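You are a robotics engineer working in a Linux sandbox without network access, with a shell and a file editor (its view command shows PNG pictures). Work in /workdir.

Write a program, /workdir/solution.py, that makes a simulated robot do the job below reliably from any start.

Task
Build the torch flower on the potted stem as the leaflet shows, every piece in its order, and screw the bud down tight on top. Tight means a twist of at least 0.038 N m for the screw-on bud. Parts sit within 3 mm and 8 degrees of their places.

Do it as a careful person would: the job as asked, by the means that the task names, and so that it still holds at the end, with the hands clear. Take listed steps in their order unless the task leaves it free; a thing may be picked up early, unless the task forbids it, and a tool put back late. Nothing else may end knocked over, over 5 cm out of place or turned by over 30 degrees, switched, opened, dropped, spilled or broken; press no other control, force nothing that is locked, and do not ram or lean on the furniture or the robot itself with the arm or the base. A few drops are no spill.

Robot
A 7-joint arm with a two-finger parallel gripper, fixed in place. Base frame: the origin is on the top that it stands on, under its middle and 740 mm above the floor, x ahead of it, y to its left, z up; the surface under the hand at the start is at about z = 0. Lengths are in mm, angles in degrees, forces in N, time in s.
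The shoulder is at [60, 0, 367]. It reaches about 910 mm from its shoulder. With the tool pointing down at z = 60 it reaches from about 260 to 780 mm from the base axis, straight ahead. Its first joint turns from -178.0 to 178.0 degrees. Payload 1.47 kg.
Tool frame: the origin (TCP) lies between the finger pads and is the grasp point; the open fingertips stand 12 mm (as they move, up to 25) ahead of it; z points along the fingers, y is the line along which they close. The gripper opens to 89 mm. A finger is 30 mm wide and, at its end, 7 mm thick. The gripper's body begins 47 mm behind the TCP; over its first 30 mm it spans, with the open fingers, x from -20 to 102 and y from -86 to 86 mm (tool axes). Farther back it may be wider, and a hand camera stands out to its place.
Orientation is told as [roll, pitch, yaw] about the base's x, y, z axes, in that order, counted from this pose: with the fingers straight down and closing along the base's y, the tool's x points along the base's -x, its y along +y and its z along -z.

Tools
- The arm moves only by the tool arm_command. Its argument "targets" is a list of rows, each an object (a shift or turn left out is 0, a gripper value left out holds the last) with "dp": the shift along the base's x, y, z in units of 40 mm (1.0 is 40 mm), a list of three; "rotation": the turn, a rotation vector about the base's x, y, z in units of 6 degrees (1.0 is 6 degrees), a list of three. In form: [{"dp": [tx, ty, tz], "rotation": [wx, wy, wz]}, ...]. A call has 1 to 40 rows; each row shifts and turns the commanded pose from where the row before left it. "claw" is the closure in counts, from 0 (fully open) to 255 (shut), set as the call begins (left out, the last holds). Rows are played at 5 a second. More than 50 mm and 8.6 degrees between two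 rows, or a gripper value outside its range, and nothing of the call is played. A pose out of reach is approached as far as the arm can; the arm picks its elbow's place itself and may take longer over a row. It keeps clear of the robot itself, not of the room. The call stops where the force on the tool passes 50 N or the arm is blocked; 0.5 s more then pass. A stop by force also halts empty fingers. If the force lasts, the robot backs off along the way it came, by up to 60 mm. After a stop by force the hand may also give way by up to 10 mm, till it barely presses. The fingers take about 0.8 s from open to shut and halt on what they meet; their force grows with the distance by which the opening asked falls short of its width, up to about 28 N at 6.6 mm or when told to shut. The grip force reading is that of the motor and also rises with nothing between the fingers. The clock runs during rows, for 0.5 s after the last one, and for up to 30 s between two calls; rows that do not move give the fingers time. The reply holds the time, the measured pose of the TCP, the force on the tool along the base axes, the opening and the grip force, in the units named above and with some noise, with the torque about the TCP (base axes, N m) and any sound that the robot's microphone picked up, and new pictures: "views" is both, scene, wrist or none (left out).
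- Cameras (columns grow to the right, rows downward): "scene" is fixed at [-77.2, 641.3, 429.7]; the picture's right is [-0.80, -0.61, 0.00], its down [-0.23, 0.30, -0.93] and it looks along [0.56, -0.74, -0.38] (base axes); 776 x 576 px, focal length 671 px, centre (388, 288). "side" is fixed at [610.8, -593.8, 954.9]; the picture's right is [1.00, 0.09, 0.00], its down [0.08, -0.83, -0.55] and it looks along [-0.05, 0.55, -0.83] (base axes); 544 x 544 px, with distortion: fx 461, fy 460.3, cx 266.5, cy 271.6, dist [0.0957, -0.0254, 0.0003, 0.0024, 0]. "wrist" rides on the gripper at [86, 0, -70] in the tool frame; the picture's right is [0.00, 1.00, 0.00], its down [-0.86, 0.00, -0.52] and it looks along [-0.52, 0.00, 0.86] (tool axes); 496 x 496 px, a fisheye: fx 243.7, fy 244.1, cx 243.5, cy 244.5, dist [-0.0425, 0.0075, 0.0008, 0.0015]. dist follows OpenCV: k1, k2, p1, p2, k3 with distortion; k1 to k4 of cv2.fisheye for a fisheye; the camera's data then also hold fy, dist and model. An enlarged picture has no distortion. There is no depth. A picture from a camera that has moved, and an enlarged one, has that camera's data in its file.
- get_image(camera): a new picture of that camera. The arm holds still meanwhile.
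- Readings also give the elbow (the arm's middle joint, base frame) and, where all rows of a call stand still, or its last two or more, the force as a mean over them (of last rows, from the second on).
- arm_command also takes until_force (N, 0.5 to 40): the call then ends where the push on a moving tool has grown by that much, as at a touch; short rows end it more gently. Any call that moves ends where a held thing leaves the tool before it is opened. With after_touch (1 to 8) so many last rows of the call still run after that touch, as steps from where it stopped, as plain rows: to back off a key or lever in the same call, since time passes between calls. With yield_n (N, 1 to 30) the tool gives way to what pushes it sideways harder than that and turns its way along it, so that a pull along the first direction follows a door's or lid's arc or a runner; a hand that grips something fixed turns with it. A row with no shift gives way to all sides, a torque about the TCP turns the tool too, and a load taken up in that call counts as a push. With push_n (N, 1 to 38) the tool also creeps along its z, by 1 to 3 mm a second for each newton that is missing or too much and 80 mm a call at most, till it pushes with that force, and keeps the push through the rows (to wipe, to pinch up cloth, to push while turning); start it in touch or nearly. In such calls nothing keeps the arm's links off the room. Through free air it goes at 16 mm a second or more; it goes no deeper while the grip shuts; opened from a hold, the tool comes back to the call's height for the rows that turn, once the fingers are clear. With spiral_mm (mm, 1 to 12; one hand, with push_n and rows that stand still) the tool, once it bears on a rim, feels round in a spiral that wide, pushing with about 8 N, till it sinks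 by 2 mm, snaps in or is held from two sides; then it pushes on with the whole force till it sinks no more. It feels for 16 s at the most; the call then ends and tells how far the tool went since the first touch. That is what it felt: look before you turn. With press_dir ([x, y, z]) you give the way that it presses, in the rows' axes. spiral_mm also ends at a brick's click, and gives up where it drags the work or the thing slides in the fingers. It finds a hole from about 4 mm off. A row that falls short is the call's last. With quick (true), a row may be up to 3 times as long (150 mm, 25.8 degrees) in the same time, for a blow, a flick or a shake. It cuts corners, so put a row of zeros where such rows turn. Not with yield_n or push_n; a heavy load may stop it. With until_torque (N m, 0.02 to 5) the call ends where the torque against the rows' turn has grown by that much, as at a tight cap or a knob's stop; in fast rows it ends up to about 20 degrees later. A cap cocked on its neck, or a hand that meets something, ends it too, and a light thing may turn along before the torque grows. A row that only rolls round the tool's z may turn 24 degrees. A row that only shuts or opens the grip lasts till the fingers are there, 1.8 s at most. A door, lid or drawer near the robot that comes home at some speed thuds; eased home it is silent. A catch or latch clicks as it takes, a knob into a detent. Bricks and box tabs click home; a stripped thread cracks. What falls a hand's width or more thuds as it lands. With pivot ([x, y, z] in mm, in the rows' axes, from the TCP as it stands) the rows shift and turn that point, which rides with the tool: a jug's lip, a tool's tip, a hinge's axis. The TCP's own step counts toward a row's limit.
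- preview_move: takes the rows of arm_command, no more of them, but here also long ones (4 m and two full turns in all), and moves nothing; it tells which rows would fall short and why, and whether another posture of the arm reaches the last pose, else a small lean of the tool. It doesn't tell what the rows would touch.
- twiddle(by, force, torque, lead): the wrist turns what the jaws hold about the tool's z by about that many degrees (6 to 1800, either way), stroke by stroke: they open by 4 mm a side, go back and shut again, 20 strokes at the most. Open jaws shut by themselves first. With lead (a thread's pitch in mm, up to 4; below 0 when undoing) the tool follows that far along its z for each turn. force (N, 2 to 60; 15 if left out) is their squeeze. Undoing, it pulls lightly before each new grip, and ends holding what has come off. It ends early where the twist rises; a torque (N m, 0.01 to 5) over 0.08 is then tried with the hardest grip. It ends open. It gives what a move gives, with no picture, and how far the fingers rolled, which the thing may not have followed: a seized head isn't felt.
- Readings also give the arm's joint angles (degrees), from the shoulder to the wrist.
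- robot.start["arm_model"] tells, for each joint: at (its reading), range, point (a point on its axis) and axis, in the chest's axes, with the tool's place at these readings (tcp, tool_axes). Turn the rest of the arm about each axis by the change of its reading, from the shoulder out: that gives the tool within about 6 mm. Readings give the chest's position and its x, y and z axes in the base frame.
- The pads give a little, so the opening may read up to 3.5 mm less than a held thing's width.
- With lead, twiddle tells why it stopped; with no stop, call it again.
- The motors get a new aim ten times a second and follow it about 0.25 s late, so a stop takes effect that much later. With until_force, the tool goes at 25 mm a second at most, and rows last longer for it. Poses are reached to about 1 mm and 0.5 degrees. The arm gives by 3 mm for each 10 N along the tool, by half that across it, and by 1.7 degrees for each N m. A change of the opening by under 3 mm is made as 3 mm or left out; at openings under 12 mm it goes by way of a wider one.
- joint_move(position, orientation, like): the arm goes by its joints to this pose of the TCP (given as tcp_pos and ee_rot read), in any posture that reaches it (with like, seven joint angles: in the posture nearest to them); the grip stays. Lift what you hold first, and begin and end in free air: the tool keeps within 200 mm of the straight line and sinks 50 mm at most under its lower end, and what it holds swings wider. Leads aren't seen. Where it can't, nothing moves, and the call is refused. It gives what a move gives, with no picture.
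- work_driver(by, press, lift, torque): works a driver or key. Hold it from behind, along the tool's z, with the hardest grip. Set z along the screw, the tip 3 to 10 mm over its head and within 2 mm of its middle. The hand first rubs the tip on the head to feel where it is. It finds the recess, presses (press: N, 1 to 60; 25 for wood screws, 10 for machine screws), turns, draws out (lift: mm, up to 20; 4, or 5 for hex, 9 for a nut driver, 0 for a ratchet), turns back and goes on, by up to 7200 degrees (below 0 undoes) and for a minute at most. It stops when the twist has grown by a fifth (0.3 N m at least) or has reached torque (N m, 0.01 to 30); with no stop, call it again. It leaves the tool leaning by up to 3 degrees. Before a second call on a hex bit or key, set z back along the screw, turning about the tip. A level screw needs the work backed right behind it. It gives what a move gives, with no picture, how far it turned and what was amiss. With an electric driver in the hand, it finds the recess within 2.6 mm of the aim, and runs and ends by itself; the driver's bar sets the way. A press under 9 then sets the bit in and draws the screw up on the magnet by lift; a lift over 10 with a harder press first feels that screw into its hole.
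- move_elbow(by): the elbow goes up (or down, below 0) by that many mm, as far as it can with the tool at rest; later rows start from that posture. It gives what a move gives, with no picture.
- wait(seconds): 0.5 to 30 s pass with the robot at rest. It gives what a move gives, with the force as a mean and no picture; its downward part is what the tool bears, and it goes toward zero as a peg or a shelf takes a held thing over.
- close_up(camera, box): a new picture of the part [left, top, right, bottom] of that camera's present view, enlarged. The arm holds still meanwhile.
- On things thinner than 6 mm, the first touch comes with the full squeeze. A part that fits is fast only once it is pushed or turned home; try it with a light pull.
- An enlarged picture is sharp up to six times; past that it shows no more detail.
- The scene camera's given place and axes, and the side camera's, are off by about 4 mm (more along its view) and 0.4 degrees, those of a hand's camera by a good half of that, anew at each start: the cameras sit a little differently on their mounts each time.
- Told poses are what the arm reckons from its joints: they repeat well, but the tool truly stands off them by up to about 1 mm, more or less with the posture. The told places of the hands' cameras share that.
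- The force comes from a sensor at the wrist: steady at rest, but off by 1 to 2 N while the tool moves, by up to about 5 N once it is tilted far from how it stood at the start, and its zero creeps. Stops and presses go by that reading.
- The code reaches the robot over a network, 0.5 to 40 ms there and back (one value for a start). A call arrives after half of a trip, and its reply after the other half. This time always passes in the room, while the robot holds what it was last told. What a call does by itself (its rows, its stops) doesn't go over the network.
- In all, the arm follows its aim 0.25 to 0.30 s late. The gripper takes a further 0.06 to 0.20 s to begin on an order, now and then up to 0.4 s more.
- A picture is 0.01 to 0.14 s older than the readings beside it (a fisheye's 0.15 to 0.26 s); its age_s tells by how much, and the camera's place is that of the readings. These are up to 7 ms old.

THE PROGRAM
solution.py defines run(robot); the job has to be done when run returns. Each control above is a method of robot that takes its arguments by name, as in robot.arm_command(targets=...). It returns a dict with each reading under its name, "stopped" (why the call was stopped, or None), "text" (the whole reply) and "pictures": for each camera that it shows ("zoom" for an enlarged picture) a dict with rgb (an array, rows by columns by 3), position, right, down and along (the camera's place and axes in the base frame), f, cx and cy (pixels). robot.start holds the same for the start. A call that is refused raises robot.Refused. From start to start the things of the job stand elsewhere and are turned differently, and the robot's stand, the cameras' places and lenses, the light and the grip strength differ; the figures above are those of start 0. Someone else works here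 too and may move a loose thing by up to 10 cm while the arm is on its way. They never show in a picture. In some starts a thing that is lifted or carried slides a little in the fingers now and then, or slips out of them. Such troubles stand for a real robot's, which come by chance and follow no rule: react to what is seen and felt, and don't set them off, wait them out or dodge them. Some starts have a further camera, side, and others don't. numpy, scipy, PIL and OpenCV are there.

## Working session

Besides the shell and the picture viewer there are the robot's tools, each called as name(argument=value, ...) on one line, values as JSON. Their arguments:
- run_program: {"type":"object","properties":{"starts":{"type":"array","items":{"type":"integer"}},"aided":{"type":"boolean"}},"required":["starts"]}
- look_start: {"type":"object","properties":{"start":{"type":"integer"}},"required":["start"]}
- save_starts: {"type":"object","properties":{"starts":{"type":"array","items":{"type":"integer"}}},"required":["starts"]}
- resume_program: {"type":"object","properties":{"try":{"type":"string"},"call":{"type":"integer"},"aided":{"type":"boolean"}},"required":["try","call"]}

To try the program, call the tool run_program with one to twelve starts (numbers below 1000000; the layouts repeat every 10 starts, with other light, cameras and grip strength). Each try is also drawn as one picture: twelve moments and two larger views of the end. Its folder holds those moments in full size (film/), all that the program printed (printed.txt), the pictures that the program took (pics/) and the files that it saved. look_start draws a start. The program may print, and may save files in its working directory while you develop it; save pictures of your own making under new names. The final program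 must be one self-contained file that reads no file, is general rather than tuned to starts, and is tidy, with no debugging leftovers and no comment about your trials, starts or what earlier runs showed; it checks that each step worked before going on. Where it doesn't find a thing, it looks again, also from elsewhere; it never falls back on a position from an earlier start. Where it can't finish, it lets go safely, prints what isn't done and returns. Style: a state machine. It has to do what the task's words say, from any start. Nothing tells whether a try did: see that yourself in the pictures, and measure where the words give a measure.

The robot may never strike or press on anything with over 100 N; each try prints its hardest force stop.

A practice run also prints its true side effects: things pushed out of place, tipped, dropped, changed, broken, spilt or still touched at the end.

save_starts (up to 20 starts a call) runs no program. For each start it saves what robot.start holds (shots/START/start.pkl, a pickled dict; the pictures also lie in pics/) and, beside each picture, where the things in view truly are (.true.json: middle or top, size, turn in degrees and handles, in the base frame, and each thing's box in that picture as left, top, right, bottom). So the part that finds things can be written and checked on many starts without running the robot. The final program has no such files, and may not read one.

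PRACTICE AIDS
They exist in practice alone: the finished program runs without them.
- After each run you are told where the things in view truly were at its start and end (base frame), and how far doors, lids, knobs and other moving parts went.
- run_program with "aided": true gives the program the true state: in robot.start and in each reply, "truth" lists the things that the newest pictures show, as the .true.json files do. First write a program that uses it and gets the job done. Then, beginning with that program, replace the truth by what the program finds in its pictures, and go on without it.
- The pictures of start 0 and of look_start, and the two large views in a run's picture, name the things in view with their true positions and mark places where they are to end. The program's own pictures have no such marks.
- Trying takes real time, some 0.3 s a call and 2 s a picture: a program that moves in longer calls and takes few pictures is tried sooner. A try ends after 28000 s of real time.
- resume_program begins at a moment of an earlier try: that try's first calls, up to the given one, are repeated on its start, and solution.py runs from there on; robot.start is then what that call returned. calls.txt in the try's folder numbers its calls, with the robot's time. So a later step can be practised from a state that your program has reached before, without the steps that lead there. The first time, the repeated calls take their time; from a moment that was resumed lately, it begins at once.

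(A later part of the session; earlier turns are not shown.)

```bash
cd /workdir && cat src/e_plan.py src/f_robot.py
```

```text
# ---------------------------------------------------------------------------------------------
# Planning.  Each grasp is weighed at the part and at the stem together.
# ---------------------------------------------------------------------------------------------

LEANS = np.array([-60, -45, -36, -28, -15, 0, 10, 20, 30, 38, 46, 55, 62, 70, 80, 90, 105, 120])
HEADINGS = np.arange(0, 360, 10)
APPROACH = 45.0
CARRY_LEVEL = STEM_TOP + 25
BASE = np.array([60.0, 0, 0])
PLATE = np.array([(-137, -137, 65), (137, 217, 102)], float)
COLUMNS = [(0, 0, 128, 102), (60, 0, 66, 420), (-90, 168, 36, 900)]


class Room:
    """The heights of all that the hand has to keep off, on a grid over the table.

    The plate of the robot's stand floats above the table, so things may lie under its edge.
    """

    CELL = Ground.CELL / 2

    def __init__(self, fixed, things=()):
        heights = fixed.copy()
        for thing in things:
            np.maximum.at(heights, self.cells(thing.points), thing.points[:, 2])
        self.beneath = cv2.dilate(heights, disc(2))
        (x0, x1), (y0, y1) = self.cells(PLATE)
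        np.maximum(heights[x0:x1 + 1, y0:y1 + 1], PLATE[1, 2], out=heights[x0:x1 + 1, y0:y1 + 1])
        self.near = cv2.dilate(heights, disc(2))
        self.wide = cv2.dilate(heights, np.ones((17, 17)))
        self.widest = cv2.dilate(heights, np.ones((47, 47)))

    @classmethod
    def fixtures(cls, ground, things):
        """The grid for the furniture, the boards and the robot's own columns."""
        size = (2 * Ground.COUNT,) * 2
        steps = Ground.START + cls.CELL * np.arange(size[0])
        points = lattice(steps, steps, [0])
        heights = cv2.resize(ground.furniture(), size, interpolation=cv2.INTER_NEAREST).ravel()
        for middle, radius in [(0 * UP, 340)] + [(t.middle, t.kind.radius + 30) for t in things]:
            heights[(heights > 100) & (norm((points - middle)[:, :2]) < radius)] = 0
        for where, halves in ground.boards():
            inside = (np.abs(carry(inverse(where), points)[:, :2]) < halves).all(1)
            heights[inside] = np.maximum(heights[inside], BOARD_TOP)
        for x, y, radius, height in COLUMNS:
            heights[norm(points - (x, y, 0)) < radius] = height
        return heights.reshape(size).astype(np.float32)

    @classmethod
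    def cells(cls, points):
        cells = ((points[..., :2] - Ground.START) / cls.CELL + 0.5).astype(np.int32)
        cells = np.clip(cells, 0, 2 * Ground.COUNT - 1)
        return cells[..., 0], cells[..., 1]

    def gap(self, points, heights):
        """How high the lowest of each set of points is above what lies under it."""
        return (points[..., 2] - heights[self.cells(points)]).min(-1)

    def hand_gap(self, tools, skin):
        gaps = []
        for some in np.array_split(tools, 1 + len(tools) // 400):
            points = carry(some, skin)
            cells, z = self.cells(points), points[..., 2]
            gaps.append((z - np.where(z < PLATE[0, 2], self.beneath[cells], self.near[cells])).min(1))
        return np.concatenate(gaps)

    def clears_arm(self, arm, joints):
        return self.gap(arm.links(joints), self.widest) > 50


def stem_room(held, width):
    """How much stem may stand above the base of a held part before it meets the hand."""
    steps = np.arange(0, 210, 3.0)
    blocked = box_gap(carry(held, steps[:, None] * UP), BODY_BOXES) < 6.5
    blocked |= box_gap(carry(held, steps[:, None] * UP), finger_boxes(width)) < 4
    return np.where(blocked.any(-1), steps[blocked.argmax(-1)], steps[-1])


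class Grasps:
    """All the ways to take one grip on a part: poses of the tool in the part's frame."""

    def __init__(self, kind, half, low, high, headings):
        self.width, self.opening = 2 * half, 2 * half + (9 if half < 10 else 12)
        self.skin = hand_skin(self.opening, self.width)
        middle, tip = (low + high) / 2 * UP, tip_reach(self.width)
        stiff = kind.points[kind.points[:, 1] > (-7.5 if kind is BOW else -np.inf)]
        root = 7 * unit(stiff * (1, 1, 0)) + 2.5 * UP
        solid = np.concatenate([root + share * (stiff - root) for share in (0.4, 0.7, 1)])
        solid = solid[np.unique(np.round(solid / 1.7), axis=0, return_index=True)[1]]

        front = np.full((301, 301), -999.0)
        for (x0, y0, _), (x1, y1, z) in hand_boxes(self.opening, self.width + 1):
            patch = front[math.floor(x0) + 149:math.ceil(x1) + 152,
                          math.ceil(y0) + 150:math.floor(y1) + 151]
            np.maximum(patch, z, out=patch)

        found = []
        for lean, across in itertools.product(LEANS, (-19, -15, -11, -6, 0, 6, 11, 15, 19)):
            axes = tool_axes(headings, lean)
            local = carry(inverse(axes), solid - middle) + (across, 0, 0)
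            x, y = np.moveaxis(np.round(local[..., :2]).astype(int) + 150, -1, 0)
            deepest = (front[x, y] - local[..., 2]).max(1) + 0.3
            for along in tip - np.array([-6, -3, -0.5, 1.5, 3.5, 6, 9, 14]):
                for k in np.flatnonzero(deepest < along + 2.5):
                    spot = pose((across, 0, max(along, deepest[k])))
                    found.append((pose(middle) @ axes[k] @ inverse(spot), lean))
        poses, leans = (np.array(column) for column in zip(*found))

        heights = np.linspace(low, high, 40)
        x, _, z = np.moveaxis(carry(inverse(poses), heights[:, None] * UP), -1, 0)
        inside = np.minimum(np.minimum(15 - abs(x), tip - z), (11 - abs(x) + tip - z) / 1.4)
        contact = np.mean(np.clip(inside / 1.5, 0, 1), -1) * (high - low)
        keep = contact > 1.5
        self.poses, self.leans, self.contact = poses[keep], leans[keep], contact[keep]
        self.stem_room = np.concatenate([stem_room(inverse(some), self.width)
                                         for some in np.array_split(self.poses, 20)])


@functools.cache
def grasps_of(kind):
    return [Grasps(kind, *grip) for grip in kind.grips]


def backed_off(tools):
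    return tools @ pose((0, 0, -APPROACH))


def aloft(tools, points):
    """The tools raised till their points pass over the stem, and drawn away from the arm's base."""
    rise = np.maximum(CARRY_LEVEL - carry(tools, points)[..., 2].min(-1), 0)
    outward = (tools[..., :3, 3] - BASE) * (1, 1, 0)
    return raised(shifted(tools, unit(outward) * np.maximum(290 - norm(outward), 0)[..., None]), rise)


def under_plate(points):
    return ((points > PLATE[0] - (4, 4, 99)) & (points < PLATE[1] + 4)).all(-1).any(-1)


def postures_between(arm, lows, highs, room):
    """Postures at both ends of straight ways, and the worst strain along them."""
    joints, strain = arm.postures(lows)
    strain = np.where(room.clears_arm(arm, joints), strain, np.inf)
    for share in (0.33, 0.67, 1):
        lower = joints
        joints, reached = arm.solve(lows + share * (highs - lows), lower, 14)
        smooth = np.abs(joints - lower).max(-1) < 0.9
        strain = np.where(reached & smooth, np.maximum(strain, arm.strain(joints)), np.inf)
    return joints, strain


@dataclasses.dataclass
class Plan:
    """A grasp: the tool's poses at the part and at its seat, and the arm's postures over them."""
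    cost: float
    thing: Thing
    grasps: Grasps
    pick: np.ndarray
    over_pick: np.ndarray
    home: np.ndarray
    over_home: np.ndarray


class Planner:
    """Finds the best way to bring a part to any of its seats on the stem.

    room holds all but the part itself; stack_room also leaves out the stem.
    tried are poses of the tool that have not worked.
    """

    def __init__(self, arm, seats, room, stack_room, tried, on_stem):
        self.arm, self.seats, self.room, self.stack_room = arm, seats, room, stack_room
        self.tried, self.on_stem = tried, on_stem
        self.level, self.fall_cost = seats[0, 2, 3], 0.04 if len(seats) > 9 else 0.12
        tools = placed(tool_axes(HEADINGS[:, None], LEANS), seats[0, :3, 3] + 22 * UP)
        self.joints, self.strain = postures_between(
            arm, tools, raised(tools, CARRY_LEVEL - self.level), stack_room)

    def best(self, thing):
        starts = thing.pose @ flips(thing.kind)[:1 if self.on_stem else 2]
        best = None
        for start, grasps in itertools.product(starts, grasps_of(thing.kind)):
            costs, homes, over_homes = self.weigh(thing.kind, start, grasps)
            order = np.argsort(costs)[:np.isfinite(costs).sum()]
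            for batch in np.array_split(order, 1 + len(order) // 1000):
                if not len(batch) or (best and costs[batch[0]] + 0.5 > best.cost):
                    break
                for i, more, joints in self.feasible(Thing(thing.kind, start), grasps, batch, homes):
                    if not best or costs[i] + more < best.cost:
                        best = Plan(costs[i] + more, Thing(thing.kind, start), grasps,
                                    start @ grasps.poses[i], joints, homes[i], over_homes[i])
        return best

    def drops(self, grasps):
        return np.maximum(0, STEM_TOP - self.level - grasps.stem_room)

    def weigh(self, kind, start, grasps):
        """Each grasp's cost before obstacles, with its best pose and posture at the stem."""
        sideways = grasps.poses[:, :3, 1] @ np.swapaxes(self.seats[:, :3, :3], 1, 2)
        backs = np.round(np.degrees(np.arctan2(-sideways[..., 0], sideways[..., 1])) / 10)
        backs, leans = backs.astype(int) % 36, np.searchsorted(LEANS, grasps.leans)
        seat = self.strain[backs, leans].argmin(0)
        cells = backs[seat, np.arange(len(seat))], leans
        picks, drops = start @ grasps.poses, self.drops(grasps)
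        costs = (self.strain[cells] + 22 / grasps.contact + self.fall_cost * drops + (drops > 3)
                 + ((180 - tilt(picks)) / 50) ** 2 + (picks[:, 2, 1] / 0.26) ** 2
                 + (grasps.leans / 90) ** 2 + (grasps.leans < -10) * (6 if kind is BUD else 1))
        costs[(tilt(picks) < 100) | (drops > (0 if self.on_stem else STEM_TOP - self.level - 3))] = np.inf
        for failed in self.tried:
            costs += 8 * np.exp(-(angle_between(picks, failed) / 35) ** 2) * (distance(picks, failed) < 50)
        return costs, self.seats[seat] @ grasps.poses, self.joints[cells]

    def feasible(self, thing, grasps, batch, homes):
        """Those of a batch that the room and the arm allow, with their added cost and posture."""
        picks = thing.pose @ grasps.poses[batch]
        gaps = self.room.hand_gap(picks, grasps.skin)
        free = np.flatnonzero(gaps > 0.6)
        ways = np.round(picks[free, :3, 1:3].reshape(-1, 6) * 8)
        alike = np.unique(np.c_[ways, gaps[free] > 1.8], axis=0, return_index=True)[1]
        batch, picks, gaps = batch[free[alike]], picks[free[alike]], gaps[free[alike]]
        if not len(batch):
            return []
        hovers = backed_off(picks)
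        highs = aloft(hovers, grasps.skin)
        joints, costs = postures_between(self.arm, picks, highs, self.room)
        for share in (0, 0.25, 0.5, 0.75):
            points = carry(hovers + share * (highs - hovers), grasps.skin)
            costs[self.room.gap(points, self.room.near) < 2] = np.inf
        costs[under_plate(thing.points[::5] + (hovers - picks)[:, None, :3, 3])] = np.inf
        short = 0.6 - self.stack_room.hand_gap(
            raised(homes[batch], self.drops(grasps)[batch]), grasps.skin)
        costs[short > (0 if self.on_stem else 60)] = np.inf
        costs += 1.2 / gaps + self.fall_cost * np.maximum(short, 0)
        return [option for option in zip(batch, costs, joints) if option[1] < np.inf]


# ---------------------------------------------------------------------------------------------
# Moving and looking.
# ---------------------------------------------------------------------------------------------

class Slipped(Exception):
    """What the hand held is no longer in it."""


class Blocked(Exception):
    """The tool did not get to where it was sent."""


class Hand:
    """The robot's controls, in terms of poses of the tool."""

    def __init__(self, robot):
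        self.robot, self.reading, self.arm = robot, robot.start, Arm(robot.start)
        self.lens, self.bias, self.held_width = Lens(), np.zeros(3), None
        self.fisheye = self.view(robot.start["pictures"]["wrist"])
        self.aim = self.tool

    @property
    def tool(self):
        axes = Rotation.from_euler("xyz", self.reading["ee_rot"], degrees=True).as_matrix()
        return pose(self.reading["tcp_pos"] + self.bias, axes @ FINGERS_DOWN)

    @property
    def joints(self):
        return np.radians(self.reading["joint angles"])

    @property
    def opening(self):
        return self.reading["grip_width"]

    def command(self, control, aim, **arguments):
        """Runs a control that should end at aim; tells whether it did."""
        reply = getattr(self.robot, control)(**arguments)
        self.reading = {**self.reading, **reply}
        there = (not reply["stopped"] and distance(aim, self.tool) < 3
                 and angle_between(aim, self.tool) < 2)
        self.aim = aim if there else self.tool
        if self.held_width and self.opening < 0.5 * self.held_width:
            self.held_width = None
            raise Slipped
        return there

    def follow(self, legs, rest=0, **arguments):
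        """Goes straight through legs of (pose, mm per row); tells whether it got to the end."""
        rows, aims = [], [self.aim]
        for target, step in legs:
            shift = target[:3, 3] - aims[-1][:3, 3]
            spin = np.degrees(rotation_vector(target[:3, :3] @ aims[-1][:3, :3].T))
            count = max(1, math.ceil(max(norm(shift) / step, norm(spin) / 7)))
            rows += [{"dp": (shift / count / 40).tolist(), "rotation": (spin / count / 6).tolist()}] * count
            aims += list(between(aims[-1], target, np.arange(1, count + 1) / count))
        rows, aims = rows + [{}] * rest, aims[1:] + aims[-1:] * rest
        return all(self.command("arm_command", aims[i:i + 40][-1], targets=rows[i:i + 40], **arguments)
                   for i in range(0, len(rows), 40))

    def move(self, *targets, step=35, rest=0):
        if not self.follow([(target, step) for target in targets], rest):
            raise Blocked

    def settle(self, target):
        """Goes to a pose and takes out what the arm falls short of it."""
        self.move(target, rest=1)
        if distance(target, self.tool) > 0.35:
            self.move(shifted(target, target[:3, 3] - self.tool[:3, 3]), rest=1)

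    def feel(self, legs, force=4.0):
        """Follows legs till something pushes back; tells whether something did."""
        return not self.follow(legs, until_force=force)

    def open(self, opening):
        self.held_width = None
        claw = round(float(np.clip(255 * (1 - opening / WIDEST), 0, 255)))
        self.command("arm_command", self.aim, targets=[{}], claw=claw)

    def grip(self, width):
        """Shuts the fingers; tells whether they hold something about that wide."""
        self.open(0)
        if 0.72 * width - 2 < self.opening < 1.1 * width + 3:
            self.held_width = self.opening
        return self.held_width is not None

    def travel(self, target, like, room, load=np.zeros((0, 3))):
        """Goes up, across over the stem and down to a pose, with the arm's posture near like."""
        points = np.concatenate([hand_skin(self.opening)[::2], load])
        high = aloft(target, points)
        if distance(aloft(self.aim, points), self.aim) > 3:
            self.move(aloft(self.aim, points))
        last, reached = self.arm.solve(high, like)
        if not reached:
            raise Blocked
        for joints in self.stages(self.joints, last, points, room, 3):
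            self.swing(joints)
        self.move(high, target, rest=1)

    def stages(self, first, last, points, room, depth):
        """Postures on the way from first to last, so close that the tool keeps to a free course."""
        path = np.linspace(first, last, 15)
        tools = self.arm.forward(path)[0]
        places = tools[:, :3, 3]
        plain = (norm(places - np.linspace(places[0], places[-1], 15)).max() < 120
                 and places[:, 2].min() > places[[0, -1], 2].min() - 15
                 and places[:, 2].max() < places[[0, -1], 2].max() + 25
                 and room.gap(carry(tools[2:-2], points), room.wide).min() > 8
                 and room.clears_arm(self.arm, path[2:-2]).all())
        if plain or not depth:
            return [last]
        outward = (places[7] - BASE) * (1, 1, 0)
        radius = np.clip(norm((places[[0, -1]] - BASE)[:, :2]).mean(), 390, 470)
        middle = placed(tools[7], BASE + radius * unit(outward) + places[[0, -1], 2].mean() * UP)
        joints, reached = self.arm.solve(aloft(middle, points), path[7])
        if not reached:
            return [last]
        return (self.stages(first, joints, points, room, depth - 1)
                + self.stages(joints, last, points, room, depth - 1))

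    def swing(self, joints):
        """Goes to a posture by the joints, or else along the course that these would take."""
        target = self.arm.forward(joints)[0]
        orientation = Rotation.from_matrix(target[:3, :3] @ FINGERS_DOWN).as_euler("xyz", degrees=True)
        try:
            there = self.command("joint_move", target, position=(target[:3, 3] - self.bias).tolist(),
                                 orientation=orientation.tolist(), like=np.degrees(joints).tolist())
        except self.robot.Refused:
            count = 2 + int(np.abs(joints - self.joints).max() / 0.1)
            course = self.arm.forward(np.linspace(self.joints, joints, count)[1:])[0]
            there = self.follow([(tool, 45) for tool in course])
        if not there:
            raise Blocked

    def view(self, picture):
        seat = pose(picture["position"], squared_up([picture[k] for k in ("right", "down", "along")]))
        tool = seat @ inverse(CAMERA)
        self.bias = tool[:3, 3] - self.reading["tcp_pos"]
        return View(picture, tool, self.opening, self.lens)

    def look(self):
        reply = self.robot.get_image(camera="wrist")
        self.reading = {**self.reading, **reply}
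        return self.view(reply["pictures"]["wrist"])

    def look_at(self, point, radius):
        """An enlarged picture of the ball of that radius about a point."""
        wide = self.fisheye
        wide.tool = self.tool
        half = np.clip(1.1 * wide.focal[0] * math.asin(min(radius / norm(point - wide.eye), 0.9)), 21, 190)
        middle = np.clip(wide.project(point), half + 1, wide.size - half - 1)
        corner = np.round(middle - half).astype(int)
        reply = self.robot.close_up(camera="wrist", box=[*corner.tolist(), *(corner + int(2 * half)).tolist()])
        self.reading = {**self.reading, **reply}
        return self.view(reply["pictures"]["zoom"])
```

```bash
cd /workdir && cat src/g_job.py dev/dbg.py dev/lib.py dev/mk.sh
```

```text
# ---------------------------------------------------------------------------------------------
# The job, as a state machine.
# ---------------------------------------------------------------------------------------------

State = enum.Enum("State", "SURVEY CHOOSE SEARCH REACH PICK CARRY THREAD RELEASE INSPECT ADJUST "
                           "SET_DOWN SCREW RECOVER FINISH GIVE_UP END")

MOST_PLANS, MOST_SURVEYS = 12, 7
YAW_TOLERANCE, HEIGHT_TOLERANCE = 4.0, 2.5
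BUD_ENTRY = 5.0
PROBES = np.array([0 * UP, *(1.6 * turn(UP, np.arange(0, 360, 90))[:, :3, 0]),
                   *(3.0 * turn(UP, np.arange(22, 360, 45))[:, :3, 0])])
FIXED_UPRIGHT = (0.01, 0.01, 0.01)


def azimuth(point):
    return math.degrees(math.atan2(point[1] - BASE[1], point[0] - BASE[0]))


def station(bearing, radius=412.0, lean=22.0, height=316.0):
    """A pose from which the hand camera looks down on the table."""
    return pose(BASE) @ turn(UP, bearing) @ pose((radius, 0, height)) @ tool_axes(180, lean)


def upright(where):
    """A nearly upright pose without its tilt."""
    return placed(turn(UP, heading(where)), where[:3, 3])


class Job:
    def __init__(self, robot):
        self.hand = Hand(robot)
        self.fixed = np.zeros((2 * Ground.COUNT,) * 2, np.float32)
        self.pot, self.loose, self.stack, self.facing = None, [], [], 0.0
        self.plan = self.held = self.last_seen = self.fault = None
        self.tried, self.plans_made, self.surveys, self.adjustments = [], 0, 0, 0

    def run(self):
        state = State.SURVEY
        while state is not State.END:
            try:
                state = getattr(self, state.name.lower())()
            except Slipped:
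                state = self.after_slip()
            except (Blocked, self.hand.robot.Refused):
                state = State.END if state in (State.FINISH, State.GIVE_UP) else State.RECOVER

    # What is known -------------------------------------------------------------------------

    @property
    def kind(self):
        return LEAFLET[len(self.stack)][0]

    @property
    def level(self):
        return SOIL + sum(kind.rise for kind, _ in LEAFLET[:len(self.stack)])

    def plant(self, stem=True):
        if self.pot is None:
            return []
        own = [Thing(POT, self.pot)] + [Thing(STEM, self.pot)] * stem
        return own + [Thing(thing.kind, self.pot @ thing.pose) for thing in self.stack]

    def room(self, without=None, stem=True):
        return Room(self.fixed, self.plant(stem) + [t for t in self.loose if t is not without])

    def seats(self):
        """Every pose on the stem that is right for the piece in turn; the bow sets the facing."""
        kind, yaw = LEAFLET[len(self.stack)]
        level = STEM_TOP - BUD_ENTRY if kind is BUD else self.level
        return raised(self.pot, level) @ turn(UP, self.facing + yaw) @ spins(MOSS if kind is BOW else kind)

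    def nearest_seat(self, where):
        seats = self.seats()
        if len(seats) > 9:
            return placed(upright(where), seats[0, :3, 3])
        return seats[angle_between(seats, where).argmin()]

    def go(self, target, like=None):
        if like is None:
            like = self.hand.arm.postures(target[None])[0][0]
        if self.hand.held_width:
            self.hand.travel(target, like, self.room(), carry(self.held, self.kind.points[::9]))
        else:
            self.hand.travel(target, like, self.room())

    def next_piece(self, placed_thing):
        self.stack.append(Thing(placed_thing.kind, inverse(self.pot) @ placed_thing.pose))
        self.tried, self.plans_made, self.adjustments = [], 0, 0
        return State.CHOOSE

    # Finding things ------------------------------------------------------------------------

    def scan(self, stations, around=None):
        """Wide pictures from the stations, and enlarged ones of what looks like parts."""
        wide, tiles = [], []
        self.hand.open(0)
        for target in stations:
            try:
                self.go(target)
            except Blocked:
                continue
            wide.append(self.hand.look())
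            if self.pot is None:
                self.hand.lens.learn_cast(wide)
            known = self.plant() + self.loose
            tiles += [self.hand.look_at(*tile) for tile in worth_enlarging(wide[-1], known, around)]
        return wide, tiles

    def missing(self):
        kinds = [kind for kind, _ in LEAFLET[len(self.stack):]]
        for thing in self.loose:
            kinds.remove(thing.kind)
        return sorted(kinds, key=lambda kind: -kind.extent)

    def take_stock(self, views, around=None):
        for kind in self.missing():
            found = find_part(kind, views, self.plant() + self.loose, around)
            if found:
                self.loose.append(found)

    def survey(self):
        """Looks over the whole table for the pot, the parts and what is in the way."""
        self.surveys += 1
        if self.surveys > MOST_SURVEYS:
            return self.fail("the pot or a part was not found")
        odd = self.surveys % 2
        bearings = np.arange(105, -106, -35) if odd else np.arange(-88, 89, 35)
        known, self.pot = self.pot, self.pot if self.stack else None
        wide, tiles = self.scan([station(b) if odd else station(b, 440, 14) for b in bearings])
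        ground = Ground(wide)
        fits = [Fit(POT, guess, [view for view in tiles + wide if view.shows(guess[:3, 3] + 30 * UP)], 6,
                    (*FIXED_UPRIGHT, 10, 10, 0.01)) for guess in ground.pots()]
        best = max(fits, key=lambda fit: fit.match)
        self.pot = known
        if best.match > 0.5:
            self.pot = pose((*best.pose[:2, 3], 0))
        if self.pot is None:
            return State.SURVEY
        if not self.hand.lens.calibrated:
            self.calibrate([(POT, view) for view in tiles if view.shows(best.middle)])
        self.take_stock(tiles)
        self.fixed = Room.fixtures(ground, self.plant() + self.loose)
        return State.SURVEY if self.missing() and self.surveys == 1 else State.CHOOSE

    def calibrate(self, sightings):
        """Looks at the stem and the pot from three sides, to learn where the camera sits."""
        self.hand.open(WIDEST)
        tip = self.pot[:3, 3] + STEM_TOP * UP
        for side in (60, 180, 300):
            self.go(placed(tool_axes(azimuth(tip) + side, 0), tip + 45 * UP))
            sightings += [(STEM, self.hand.look_at(tip - 6 * UP, 14)),
                          (POT, self.hand.look_at(self.pot[:3, 3] + SOIL * UP, 55))]
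        self.pot = calibrate(self.hand.lens, self.pot, sightings)

    def search(self):
        """Looks from nearby for a part that is not where it was, and then everywhere."""
        around, self.last_seen = self.last_seen, None
        if around is None:
            return State.SURVEY
        radius = norm((around - BASE)[:2])
        reach = np.clip(radius, 340, 520)
        lean = np.clip(24 + (radius - reach) / 12, 8, 40)
        stations = [station(azimuth(around) + side, reach, lean, 290) for side in (-16, 0, 16)]
        self.take_stock(self.scan(stations, around)[1], around)
        return State.CHOOSE

    def lose(self, thing):
        self.loose, self.last_seen = [t for t in self.loose if t is not thing], thing.middle
        return State.SEARCH

    # Taking a part -------------------------------------------------------------------------

    def choose(self):
        """Plans the grasp of the piece that is next on the leaflet."""
        self.plans_made += 1
        if self.plans_made > MOST_PLANS:
            return self.fail("it could not be put on the stem")
        things = [thing for thing in self.loose if thing.kind is self.kind]
        if not things:
            return State.SEARCH
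        plans = [(Planner(self.hand.arm, self.seats(), self.room(thing), self.room(thing, False),
                          self.tried, False).best(thing), thing) for thing in things]
        self.plan, self.chosen = min(plans, key=lambda p: p[0].cost if p[0] else math.inf)
        return State.REACH if self.plan else self.lose(self.chosen)

    def reach(self):
        """Goes near the part and makes sure that it still lies as planned."""
        plan = self.plan
        self.tried.append(plan.pick)
        self.hand.open(plan.grasps.opening)
        self.go(backed_off(plan.pick), plan.over_pick)
        self.tried.pop()
        view = self.hand.look_at(plan.thing.middle, self.kind.extent + 12)
        others = [thing for thing in self.loose if thing is not self.chosen]
        fit = Fit(self.kind, plan.thing.pose, [view], 4, (2, 2, 3, 2, 2, 0.5), others)
        shift, angle = misfit(self.kind, plan.thing.pose, fit.pose)
        if fit.match < 0.6 or shift > 3.5 or angle > 8:
            return self.lose(self.chosen)
        plan.pick = shifted(plan.pick, fit.middle - plan.thing.middle)
        plan.thing = fit
        return State.PICK

    def take(self, plan):
        """Feels its way onto the part and grips it; leaves it be if that does not go as planned."""
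        hand = self.hand
        hand.settle(backed_off(plan.pick))
        goal = shifted(plan.pick, (hand.aim - backed_off(plan.pick))[:3, 3])
        hand.feel([(goal @ pose((0, 0, -9)), 5), (raised(goal, -0.6), 1.5)])
        if distance(hand.tool, plan.pick) < 3.5 and hand.grip(plan.grasps.width):
            self.held = inverse(hand.tool) @ plan.thing.pose
            self.held[1, 3] -= carry(self.held, self.kind.middle[None])[0, 1]
            return True
        self.tried.append(plan.pick)
        hand.open(plan.grasps.opening)
        hand.move(backed_off(plan.pick), step=15)
        return False

    def pick(self):
        hand, plan = self.hand, self.plan
        if not self.take(plan):
            return self.lose(self.chosen)
        self.loose.remove(self.chosen)
        self.tried.append(plan.pick)
        lifted = raised(hand.tool, 14)
        if hand.feel([(lifted, 4)], 12):
            return State.SET_DOWN
        if under_plate(np.concatenate([plan.thing.points, carry(lifted, plan.grasps.skin)])):
            hand.move(backed_off(lifted), step=15)
        return State.CARRY

    def set_down(self):
        """Lays the part back where it came from, to take it anew."""
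        hand, plan = self.hand, self.plan
        if distance(hand.tool, plan.pick) > 30:
            self.go(raised(backed_off(plan.pick), 25), plan.over_pick)
            hand.feel([(raised(plan.pick, 25), 5)])
        hand.feel([(raised(plan.pick, 1), 2)])
        hand.open(plan.grasps.opening)
        hand.move(backed_off(hand.tool), step=15)
        return self.lose(plan.thing)

    # Putting it on the stem ----------------------------------------------------------------

    def see_held(self):
        """Measures how the part lies between the fingers; tells whether it was made out."""
        tool, kind = self.hand.tool, self.kind
        view = self.hand.look_at(Thing(kind, tool @ self.held).middle, kind.extent + 14)
        best = None
        for swung, slid in itertools.product((0, 14, -14, 30, -30), (0, 6)):
            about = pose((0, 0, tip_reach(self.hand.opening) - 4))
            guess = pose((0, 0, slid)) @ about @ turn(EY, swung) @ inverse(about) @ self.held
            fit = Fit(kind, view.tool @ guess, [view], 4, (2, 6, 6, 2.5, 0.7, 2.5), frame=view.tool)
            best = max(best or fit, fit, key=lambda fit: fit.match)
            if best.match > 0.85:
                break
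        self.held = inverse(view.tool) @ best.pose
        return best.match > 0.55

    def home(self):
        """The tool's pose that has the held part on its seat."""
        return self.nearest_seat(self.plan.home @ self.held) @ inverse(self.held)

    def beside(self, tool, side):
        """A pose over the stem, off to one side so that the stem is in plain view."""
        load = carry(self.held, self.kind.points[::9])
        offset = max(np.abs(load[:, 1]).max() + 16, self.hand.opening / 2 + 32)
        high = aloft(tool, np.concatenate([self.plan.grasps.skin, load]))
        return shifted(high, side * offset * tool[:3, 1])

    def carry(self):
        """Brings the part over the stem, and measures both as they stand."""
        hand = self.hand
        tip = self.pot[:3, 3] + (STEM_TOP - 8) * UP
        self.go(self.beside(self.plan.home, 1), self.plan.over_home)
        views = [hand.look_at(tip, 20)]
        if not self.see_held() or angle_between(self.home(), self.plan.home) > 40:
            return State.SET_DOWN
        hand.move(self.beside(self.home(), -1), rest=1)
        views.append(hand.look_at(tip, 20))
        stem = Fit(stem_above(max(self.level + 2, 190)), self.pot, views, 5, (*FIXED_UPRIGHT, 4, 4, 0.5),
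                   [Thing(self.kind, views[0].tool @ self.held)][:0])
        if stem.match < 0.5:
            self.set_down()
            return State.SURVEY
        self.pot, self.tip_level = pose((*stem.pose[:2, 3], 0)), STEM_TOP + stem.pose[2, 3]
        return State.THREAD

    def thread(self):
        """Feels for the stem with the bore, then slides the part down as far as the hand can go."""
        hand = self.hand
        for probe in PROBES:
            home = self.home()
            entry = shifted(raised(home, self.tip_level - self.seats()[0, 2, 3]), probe)
            hand.move(raised(entry, max(5, hand.tool[2, 3] - entry[2, 3])))
            hand.settle(raised(entry, 4))
            entry = raised(hand.aim, -4)
            if not hand.feel([(raised(entry, -8), 1.2)]) or hand.tool[2, 3] < entry[2, 3] - 3.4:
                break
            hand.move(raised(entry, 8), step=10, rest=1)
            if not self.see_held():
                return State.SET_DOWN
        else:
            return State.SET_DOWN
        if self.kind is not BUD:
            lowest = STEM_TOP - self.level - stem_room(self.held, hand.opening)
            skin = self.plan.grasps.skin
            lowest = max(lowest, 0, 0.5 - self.room(stem=False).hand_gap(home[None], skin)[0])
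            end = raised(entry, home[2, 3] + lowest - entry[2, 3])
            hand.feel([(raised(end, min(5, hand.aim[2, 3] - end[2, 3])), 5), (end, 1.2)], 5)
        return State.RELEASE

    def release(self):
        self.hand.open(self.plan.grasps.opening)
        self.last_seen = self.hand.tool[:3, 3]
        self.on_stem = Thing(self.kind, self.nearest_seat(self.hand.tool @ self.held))
        self.hand.move(backed_off(self.hand.aim), step=12)
        return State.INSPECT

    def see_on_stem(self):
        """The piece in turn as it sits on the stem, or None if it is not there."""
        kind, seat, hand = self.kind, self.on_stem.pose, self.hand
        over = aloft(placed(hand.aim, seat[:3, 3]), hand_skin(hand.opening))
        hand.move(aloft(hand.aim, hand_skin(hand.opening)))
        views = []
        for side in (-1, 1):
            hand.follow([(shifted(over, 60 * side * over[:3, 1]), 35)], 1, claw=0)
            views.append(hand.look_at(self.on_stem.middle, kind.extent + 14))
        period = 360 / kind.folds if kind.folds else 1
        yaws = sorted(np.arange(-period / 2, period / 2, 12) + period / 2 % 12, key=abs) if kind.folds else [0]
        best = None
        for rise, yaw in itertools.product((0, 7), yaws):
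            fit = Fit(kind, raised(seat, rise) @ turn(UP, yaw), views, 4, (3, 3, 12, 0.8, 0.8, 3))
            best = max(best or fit, fit, key=lambda fit: fit.match)
            if best.match > 0.8:
                break
        return best if best.match > 0.5 else None

    def inspect(self):
        """Checks that the piece is on the stem, down on the one before and rightly turned."""
        found = self.see_on_stem()
        if found is None:
            return State.SEARCH
        self.on_stem, seat = found, self.nearest_seat(found.pose)
        if self.kind is BUD:
            return State.SCREW
        wrong = (abs(wrap(heading(found.pose) - heading(seat))) > YAW_TOLERANCE
                 or found.pose[2, 3] - seat[2, 3] > HEIGHT_TOLERANCE)
        if wrong and self.adjustments < 3:
            return State.ADJUST
        if self.kind is BOW:
            self.facing = heading(seat)
        return self.next_piece(Thing(self.kind, placed(upright(found.pose), seat[:3, 3])))

    def adjust(self):
        """Takes the piece again where it sits, and turns it or presses it to its place."""
        hand, seat = self.hand, self.nearest_seat(self.on_stem.pose)
        self.adjustments += 1
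        rise = self.on_stem.pose[2, 3] - seat[2, 3]
        thing = Thing(self.kind, placed(upright(self.on_stem.pose),
                                        seat[:3, 3] + rise * (rise > HEIGHT_TOLERANCE) * UP))
        room = self.room(stem=False)
        plan = Planner(hand.arm, seat[None], room, room, self.tried, True).best(thing)
        if plan is None:
            self.adjustments = math.inf
            return State.INSPECT
        self.plan = plan
        hand.open(plan.grasps.opening)
        self.go(backed_off(plan.pick), plan.over_pick)
        if not self.take(plan):
            return State.INSPECT
        start, error = raised(hand.aim, 1), wrap(heading(seat) - heading(thing.pose))
        axis = pose(seat[:3, 3])
        turned = axis @ turn(UP, np.linspace(0, error, 2 + int(abs(error) / 3))) @ inverse(axis) @ start
        hand.feel([(tool, 3) for tool in turned]
                  + [(raised(turned[-1], seat[2, 3] - thing.pose[2, 3] - 1), 2)], 6)
        return State.RELEASE

    # The bud, and the end ------------------------------------------------------------------

    def screw(self):
        return State.FINISH

    def after_slip(self):
        self.last_seen = self.hand.tool[:3, 3]
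        self.hand.open(self.plan.grasps.opening)
        if norm(self.last_seen[:2] - self.pot[:2, 3]) < 40:
            return State.RELEASE
        return State.SEARCH

    def recover(self):
        """After a move that did not get through: puts back what is held, and plans anew."""
        self.plans_made += 1
        if self.plans_made > MOST_PLANS:
            return self.fail("the arm could not get there")
        self.hand.follow([(raised(self.hand.tool, 20), 10)])
        if self.hand.held_width:
            return State.SET_DOWN
        return State.CHOOSE if self.pot is not None else State.SURVEY

    def fail(self, fault):
        self.fault = fault
        return State.GIVE_UP

    def give_up(self):
        names = ", ".join(kind.name for kind, _ in LEAFLET[len(self.stack):])
        print(f"Not done: {names}. Stopped at the {self.kind.name}: {self.fault}.")
        if self.hand.held_width:
            self.set_down()
        return State.FINISH

    def finish(self):
        """Takes the open hand up and away."""
        self.hand.move(aloft(self.hand.aim, hand_skin(self.hand.opening)))
        self.hand.open(WIDEST)
        return State.END


def run(robot):
    Job(robot).run()


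# ======================= development logging =======================
import pickle, time, traceback
np.set_printoptions(precision=1, suppress=True, linewidth=200)
LOG = open('log.txt', 'w'); FITS = []; VIEWS = []; TRUTH = {}; J = [None]
def say(*a):
    print(*a, file=LOG, flush=True)
def f1(x): return np.round(np.asarray(x, float), 1).tolist()
class Spy:
    def __init__(s, robot): s.r = robot; s.start = robot.start; s.Refused = robot.Refused; s.n = 0
    def __getattr__(s, name):
        def call(**k):
            short = {a: (len(b) if a == 'targets' else f1(b) if isinstance(b, list) else b) for a, b in k.items() if a not in ('orientation', 'camera', 'box')}
            try: r = getattr(s.r, name)(**k)
            except s.Refused as e:
                say('   !REFUSED', name, short, e); raise
            s.n += 1
            if r.get('truth'): TRUTH['now'] = r['truth']
            if name not in ('get_image', 'close_up'):
                extra = [l for l in r['text'].split('\n') if l and not l.startswith(('time', 'tcp_pos', 'ee_rot', 'force', 'torque', 'grip_w', 'grasp_f', 'joint a', 'elbow', 'chest'))]
                say(f"   c{s.n} {r['time']:.0f}s {name[:5]}", short, r['tcp_pos'], 'F', r['force'], 'T', r['torque'][2], 'w', r['grip_width'], np.round(r['joint angles']).astype(int).tolist(), *(['!', r['stopped']] if r['stopped'] else []), *extra)
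            return r
        return call
_view = Hand.view
def view(self, picture):
    v = _view(self, picture); v.id = len(VIEWS); v.truth = TRUTH.get('now')
    VIEWS.append(dict(pic={**picture, 'rgb': cv2.imencode('.png', picture['rgb'])[1]}, tool=v.tool, opening=v.opening, truth=v.truth, state=J[0] and J[0].state_name))
    return v
Hand.view = view
def true_err(t, truth):
    c = [u for u in truth or [] if u['name'] == t.kind.name or (t.kind.name in ('stem', 'pot') and 'pot' in u['name'])]
    if not c: return ''
    u = min(c, key=lambda u: norm(u['centre'] - t.middle)); e = t.middle - u['centre']
    if t.kind.name in ('stem', 'pot'): return f"err{f1(e[:2])}"
    ti = tilt(t.pose); y = heading(t.pose)
    return f"err{f1(e)} tilt {ti:.1f}/{u['tilt']} " + (f"yawerr {wrap(y - u['yaw'], 360 / t.kind.folds):.1f}" if t.kind.folds and ti < 20 else '')
_fit = Fit.__init__
def fit(self, kind, guess, views, reach, spread=(15, 15, 15, 10, 10, 10), others=(), frame=np.eye(4)):
    _fit(self, kind, guess, views, reach, spread, others, frame)
    st = J[0].state_name
    FITS.append(dict(state=st, n=len(J[0].stack), kind=kind.name, guess=guess, pose=self.pose, views=[v.id for v in views], match=self.match, reach=reach, spread=spread, frame=frame, others=[(o.kind.name, o.pose) for o in others]))
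    if st not in ('survey', 'search'):
        say(f'  fit#{len(FITS) - 1} {kind.name} {self.match:.2f} moved {f1(self.middle - Thing(kind, guess).middle)} {angle_between(guess, self.pose):.1f}deg', true_err(self, views[-1].truth))
Fit.__init__ = fit
_find = find_part
def find_part(kind, views, others, around=None):
    t0 = time.time(); f = _find(kind, views, others, around)
    truth = sum([v.truth or [] for v in views], [])
    say('  found', kind.name, *((f'{f.match:.2f}', f1(f.middle), true_err(f, truth)) if f else ('NONE',)), f'{time.time() - t0:.1f}s')
    return f
SEQ = []
def wrap_state(name):
    inner = getattr(Job, name)
    def outer(self):
        self.state_name = name; say(f'{name.upper()} {len(self.stack)} {self.kind.name if len(self.stack) < 14 else ""} real {time.time() - T0:.0f}s'); SEQ.append((len(self.stack), name))
        try: r = inner(self)
        except Exception as e:
            say('  !EXC', repr(e)); SEQ.append((len(self.stack), type(e).__name__.upper())); raise
        if name in ('choose', 'adjust') and self.plan:
            p = self.plan; i = np.argmin(np.abs(p.grasps.poses - inverse(p.thing.pose) @ p.pick).sum((1, 2)))
            say(f'  plan cost {p.cost:.1f} lean {p.grasps.leans[i]} wtilt {180 - tilt(p.pick):.0f} contact {p.grasps.contact[i]:.1f} drop {max(0, STEM_TOP - self.level - p.grasps.stem_room[i]):.0f} width {p.grasps.width} pick {f1(p.pick[:3, 3])}')
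        if name == 'survey': say('  lens', f1(self.hand.lens.seat[:3, 3]), self.hand.lens.cast.round(2).tolist(), 'pot', self.pot is not None and f1(self.pot[:2, 3]))
        return r
    setattr(Job, name, outer)
for s in State:
    if s.name != 'END': wrap_state(s.name.lower())
Job.state_name = 'start'
def run(robot):
    global T0
    T0 = time.time(); job = J[0] = Job(Spy(robot))
    try:
        globals().get('prepare', lambda job: None)(job)
        job.run()
    except Exception:
        traceback.print_exc(); say(traceback.format_exc())
    usual = ['choose', 'reach', 'pick', 'carry', 'thread', 'release', 'inspect']
    print('; '.join(f"{n}:" + ' '.join(q) for n in range(15) for q in [[s for k, s in SEQ if k == n]] if q and q != usual))
    say('STACK', [(t.kind.name, round(float(wrap(heading(t.pose) - job.facing - y, 360 / t.kind.folds)), 1)) for t, (_, y) in zip(job.stack, LEAFLET) if t.kind.folds])
    pickle.dump(dict(views=VIEWS, fits=FITS, seat=job.hand.lens.seat, cast=job.hand.lens.cast, pot=job.pot, facing=job.facing, fixed=cv2.imencode('.png', job.fixed.astype(np.uint16))[1],
                     loose=[(t.kind.name, t.pose) for t in job.loose], stack=[(t.kind.name, t.pose) for t in job.stack], arm={k: robot.start.get(k) for k in ('arm_model', 'chest position')}), open('log.pkl', 'wb'))
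import glob,pickle,sys,time,json
for f in sorted(glob.glob('/workdir/src/[a-z]_*.py')): exec(compile(open(f).read(),f,'exec'))
sys.path.insert(0,'/workdir/dev'); from sheet import sheet
np.set_printoptions(precision=2, suppress=True, linewidth=170)
def mkview(l,lens):
    p=l['pic']; told=pose(p['position'],squared_up([p['right'],p['down'],p['along']]))
    v=View(p,told@inverse(CAMERA),l['last']['grip_width'],lens); v.tag=l['tag']; return v
def overlay(v,things,im=None,col=(0,255,255)):
    im=v.rgb.copy() if im is None else im
    for t in things:
        for p in outline(v,t.kind.mesh,t.pose,np.zeros(v.size[::-1],np.uint8))[1]: im[int(round(p[1])),int(round(p[0]))]=col; im[int(round(p[1]))+1,int(round(p[0]))]=col
    return im
#!/bin/bash
cat /workdir/src/[a-z]_*.py "$@" > /workdir/solution.py
```

```bash
cd /workdir && sed -n 165,262p src/d_vision.py; cat dev/sheet.py; grep -n "found\|lens" runs/010_start37/log.txt | cut -c1-150 | head -30
```

```text
        hidden |= (enter < leave) & (enter > 0) & (enter < 1)
    return hidden


def outline(view, mesh, where, blocked):
    """Visible points of a mesh's outline, with their pixels and outward normals."""
    mask, pixels, facing = view.silhouette(mesh, where)
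    turning = np.flatnonzero(facing[mesh.neighbours[:, 0]] != facing[mesh.neighbours[:, 1]])
    runs = np.diff(pixels[mesh.edges[turning]], axis=1)[:, 0]
    lengths = np.minimum(norm(runs), 2000) + 1e-9
    ends = np.cumsum(lengths)
    marks = np.arange(1, lengths.sum(), np.clip(math.sqrt(mask.sum()) / 25, 2, 6))
    i = np.searchsorted(ends, marks)
    back = ((ends[i] - marks) / lengths[i])[:, None]
    first, second = mesh.vertices[mesh.edges[turning[i]].T]
    points = carry(where, first * back + second * (1 - back))
    at, normals = view.project(points), unit(runs[i][:, ::-1] * [1, -1])
    inward = pixels[mesh.quads[mesh.neighbours[turning[i]]]].mean((1, 2)) - at
    normals *= -np.sign(np.sum(normals * inward, -1, keepdims=True))
    x, y = np.clip(np.round(at + 2.2 * normals), 0, view.size - 1).astype(int).T
    seen = ((at > 4) & (at < view.size - 5)).all(1) & (mask[y, x] == 0) & (blocked[y, x] == 0)
    seen &= ~view.behind_hand(points)
    return points[seen], at[seen], normals[seen]


def edge_planes(view, kind, where, reach, blocked):
    """Looks for the picture's edge within reach (mm) of each point of the outline.

    Returns rows of: the point, the direction in which its edge was sought, how far away it
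    lies (mm), how plain it is (0 to 1) and the size of a pixel there.
    """
    points, at, normals = outline(view, kind.mesh, where, blocked)
    if len(points) < 5:
        return np.zeros((0, 9))
    pull = np.stack([np.sum((view.project(points + 0.1 * e) - at) * normals, -1) * 10
                     for e in np.eye(3)], -1)
    pixel = 1 / (norm(pull) + 1e-9)
    span = max(2, math.ceil(reach / np.median(pixel))) + 3
    steps = np.arange(-span, span + 1.0)
    lines = at[:, None] + normals[:, None] * steps[:, None]
    side = normals[:, None, ::-1] * [1.2, -1.2]
    profile = sum(sample(view.smooth, lines + k * side) for k in (-1, 0, 1)) / 3
    slope = norm(profile[:, 2:] - profile[:, :-2])
    before, here, after = slope[:, :-2], slope[:, 1:-1], slope[:, 2:]
    colour = sample(view.colour(kind.colour), lines)
    inside, outside = colour[:, :-4], colour[:, 4:]
    plain = (here >= before) & (here > after)
    plain = plain * here / (here + 8) * (0.04 + 0.3 * inside + 0.66 * np.maximum(inside - outside, 0))
    best = np.arange(len(at)), (plain * np.exp(-(steps[2:-2] / (span - 2)) ** 2)).argmax(1)
    bulge = np.minimum(before[best] - 2 * here[best] + after[best], -1e-6)
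    offset = steps[2:-2][best[1]] + np.clip((before[best] - after[best]) / (2 * bulge), -0.5, 0.5)
    return np.c_[points, unit(pull), offset * pixel, plain[best], pixel]


def robust_step(columns, rows, reach, known, spread):
    """The change of the unknowns that best closes the gaps, heeding what is known of them."""
    gaps, noise = rows[:, 6], np.hypot(0.25, 0.7 * rows[:, 8])
    step = np.zeros(len(known))
    for _ in range(4):
        miss = (gaps - columns @ step) / np.maximum(0.35 * reach, noise)
        weight = rows[:, 7] / (3 * noise ** 2 * (1 + miss ** 2))
        step = np.linalg.solve(columns.T @ (columns * weight[:, None]) + np.diag(spread ** -2.0),
                               columns.T @ (weight * gaps) - known / spread ** 2)
    return step


class Fit(Thing):
    """A part's pose, drawn onto the edges of pictures from a guess.

    spread: how far the guess may be off, as turns (degrees) and shifts (mm) along the frame's axes.
    match:  the share of the visible outline that lies on an edge of the part's colour.
    Each of several pictures may be off by a little shift of its own, as the arm's readings are.
    """

    def __init__(self, kind, guess, views, reach, spread=(15, 15, 15, 10, 10, 10), others=(),
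                 frame=np.eye(4)):
        super().__init__(kind, guess)
        start, axes, self.match = self.middle, frame[:3, :3], 0.0
        slack = [0.2 + norm(start - view.eye) / 1000 if views[1:] else 0.01 for view in views]
        spread = np.r_[np.radians(spread[:3]), spread[3:], np.repeat(slack, 3)]
        blocked, shifts = [view.covered_by(others) for view in views], np.zeros((len(views), 3))
        for reach in np.geomspace(reach, 0.6, 4 + int(reach)):
            found = [edge_planes(view, kind, shifted(self.pose, shift), reach, mask)
                     for view, shift, mask in zip(views, shifts, blocked)]
            if sum(map(len, found)) < 12:
                self.match = 0.0
                return
            rows, middle = np.concatenate(found), self.middle
            columns = np.c_[np.cross(rows[:, :3] - middle, rows[:, 3:6]) @ axes, rows[:, 3:6] @ axes,
                            block_diag(*(edges[:, 3:6] for edges in found))]
            known = np.r_[rotation_vector(self.pose[:3, :3] @ guess[:3, :3].T) @ axes,
                          (middle - start) @ axes, shifts.ravel()]
            step = robust_step(columns, rows, reach, known, spread)
            self.pose = (pose(middle + axes @ step[3:6], rotation(axes @ step[:3]))
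                         @ shifted(self.pose, -middle))
            shifts += step[6:].reshape(-1, 3)
            close = np.abs(rows[:, 6] - columns @ step) < 0.4 + 0.7 * rows[:, 8]
            self.match = np.mean(close * np.minimum(rows[:, 7] / 0.15, 1))
import numpy as np, cv2, pickle
def sheet(ims,out,cols=4,size=400,labels=None):
    T=[]
    for i,im in enumerate(ims):
        s=size/max(im.shape[:2]); im=cv2.resize(im,None,fx=s,fy=s,interpolation=cv2.INTER_AREA if s<1 else cv2.INTER_CUBIC)
        t=np.zeros((size,size,3),np.uint8); t[:im.shape[0],:im.shape[1]]=im[:size,:size]
        if labels: cv2.putText(t,str(labels[i]),(3,14),0,.5,(0,0,0),3); cv2.putText(t,str(labels[i]),(3,14),0,.5,(255,255,0),1)
        T.append(t)
    while len(T)%cols: T.append(np.zeros_like(T[0]))
    cv2.imwrite(out,np.vstack([np.hstack(T[i:i+cols]) for i in range(0,len(T),cols)])[...,::-1])
26:  found leaf pair 0.97 [307.4, 251.3, 26.3] err[-1.6, -0.7, 0.3] tilt 0.2/0 yawerr -0.1 2.0s
27:  found leaf pair 0.97 [275.9, 194.5, 26.7] err[-1.1, -0.5, 0.7] tilt 0.0/0 yawerr -0.1 0.9s
28:  found large whorl 0.99 [800.0, -220.9, 25.5] err[-4.0, 2.1, -0.5] tilt 0.2/0 yawerr 0.5 1.7s
29:  found medium whorl 1.00 [702.6, -120.5, 25.3] err[-3.4, 2.5, -0.7] tilt 0.0/0 yawerr 0.8 0.7s
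30:  found small whorl 0.96 [695.9, -376.9, 28.8] err[-1.1, 1.1, -0.2] tilt 0.3/0 yawerr 1.1 1.1s
31:  found wide petal cup 0.94 [595.8, -164.9, 34.3] err[-1.2, 1.1, -0.7] tilt 0.7/0 yawerr 0.9 1.1s
32:  found ribbon bow 0.73 [162.0, 343.6, 37.8] err[-170.0, 55.6, 27.8] tilt 71.6/90  4.6s
33:  found medium petal cup 0.85 [532.9, -261.0, 35.6] err[-1.1, 1.0, 0.6] tilt 0.3/0 yawerr 0.6 2.1s
34:  found screw-on bud 0.93 [454.1, 98.4, 11.8] err[-0.9, -0.6, -0.2] tilt 97.0/97  0.3s
35:  found moss disc NONE 0.3s
36:  found narrow petal cup 0.72 [588.3, -404.0, 21.9] err[-4.7, 2.0, 4.9] tilt 7.9/0 yawerr -1.3 5.3s
37:  found calyx 0.99 [339.4, -6.6, 24.2] err[0.4, -1.6, 0.2] tilt 0.2/0 yawerr 1.4 0.4s
38:  found stem sleeve NONE 0.2s
39:  found stem sleeve NONE 0.1s
40:  lens [-1.1, -0.7, -5.1] [0.02, -0.04] pot [501.1, -103.1]
56:  found moss disc NONE 0.6s
57:  found stem sleeve NONE 0.2s
58:  found stem sleeve NONE 0.2s
59:  lens [-1.1, -0.7, -5.1] [0.02, -0.04] pot [500.7, -103.2]
78:  found moss disc NONE 0.6s
79:  found stem sleeve NONE 0.1s
80:  found stem sleeve NONE 0.1s
81:  lens [-1.1, -0.7, -5.1] [0.02, -0.04] pot [500.8, -103.6]
98:  found moss disc NONE 0.5s
99:  found stem sleeve 1.00 [242.3, 231.2, 40.4] err[44.3, 56.2, 14.4] tilt 23.9/0  0.2s
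100:  found stem sleeve NONE 0.2s
101:  lens [-1.1, -0.7, -5.1] [0.01, -0.04] pot [500.7, -103.3]
120:  found moss disc NONE 0.6s
121:  found stem sleeve NONE 0.1s
122:  lens [-1.1, -0.7, -5.1] [0.02, -0.04] pot [500.7, -103.4]
```

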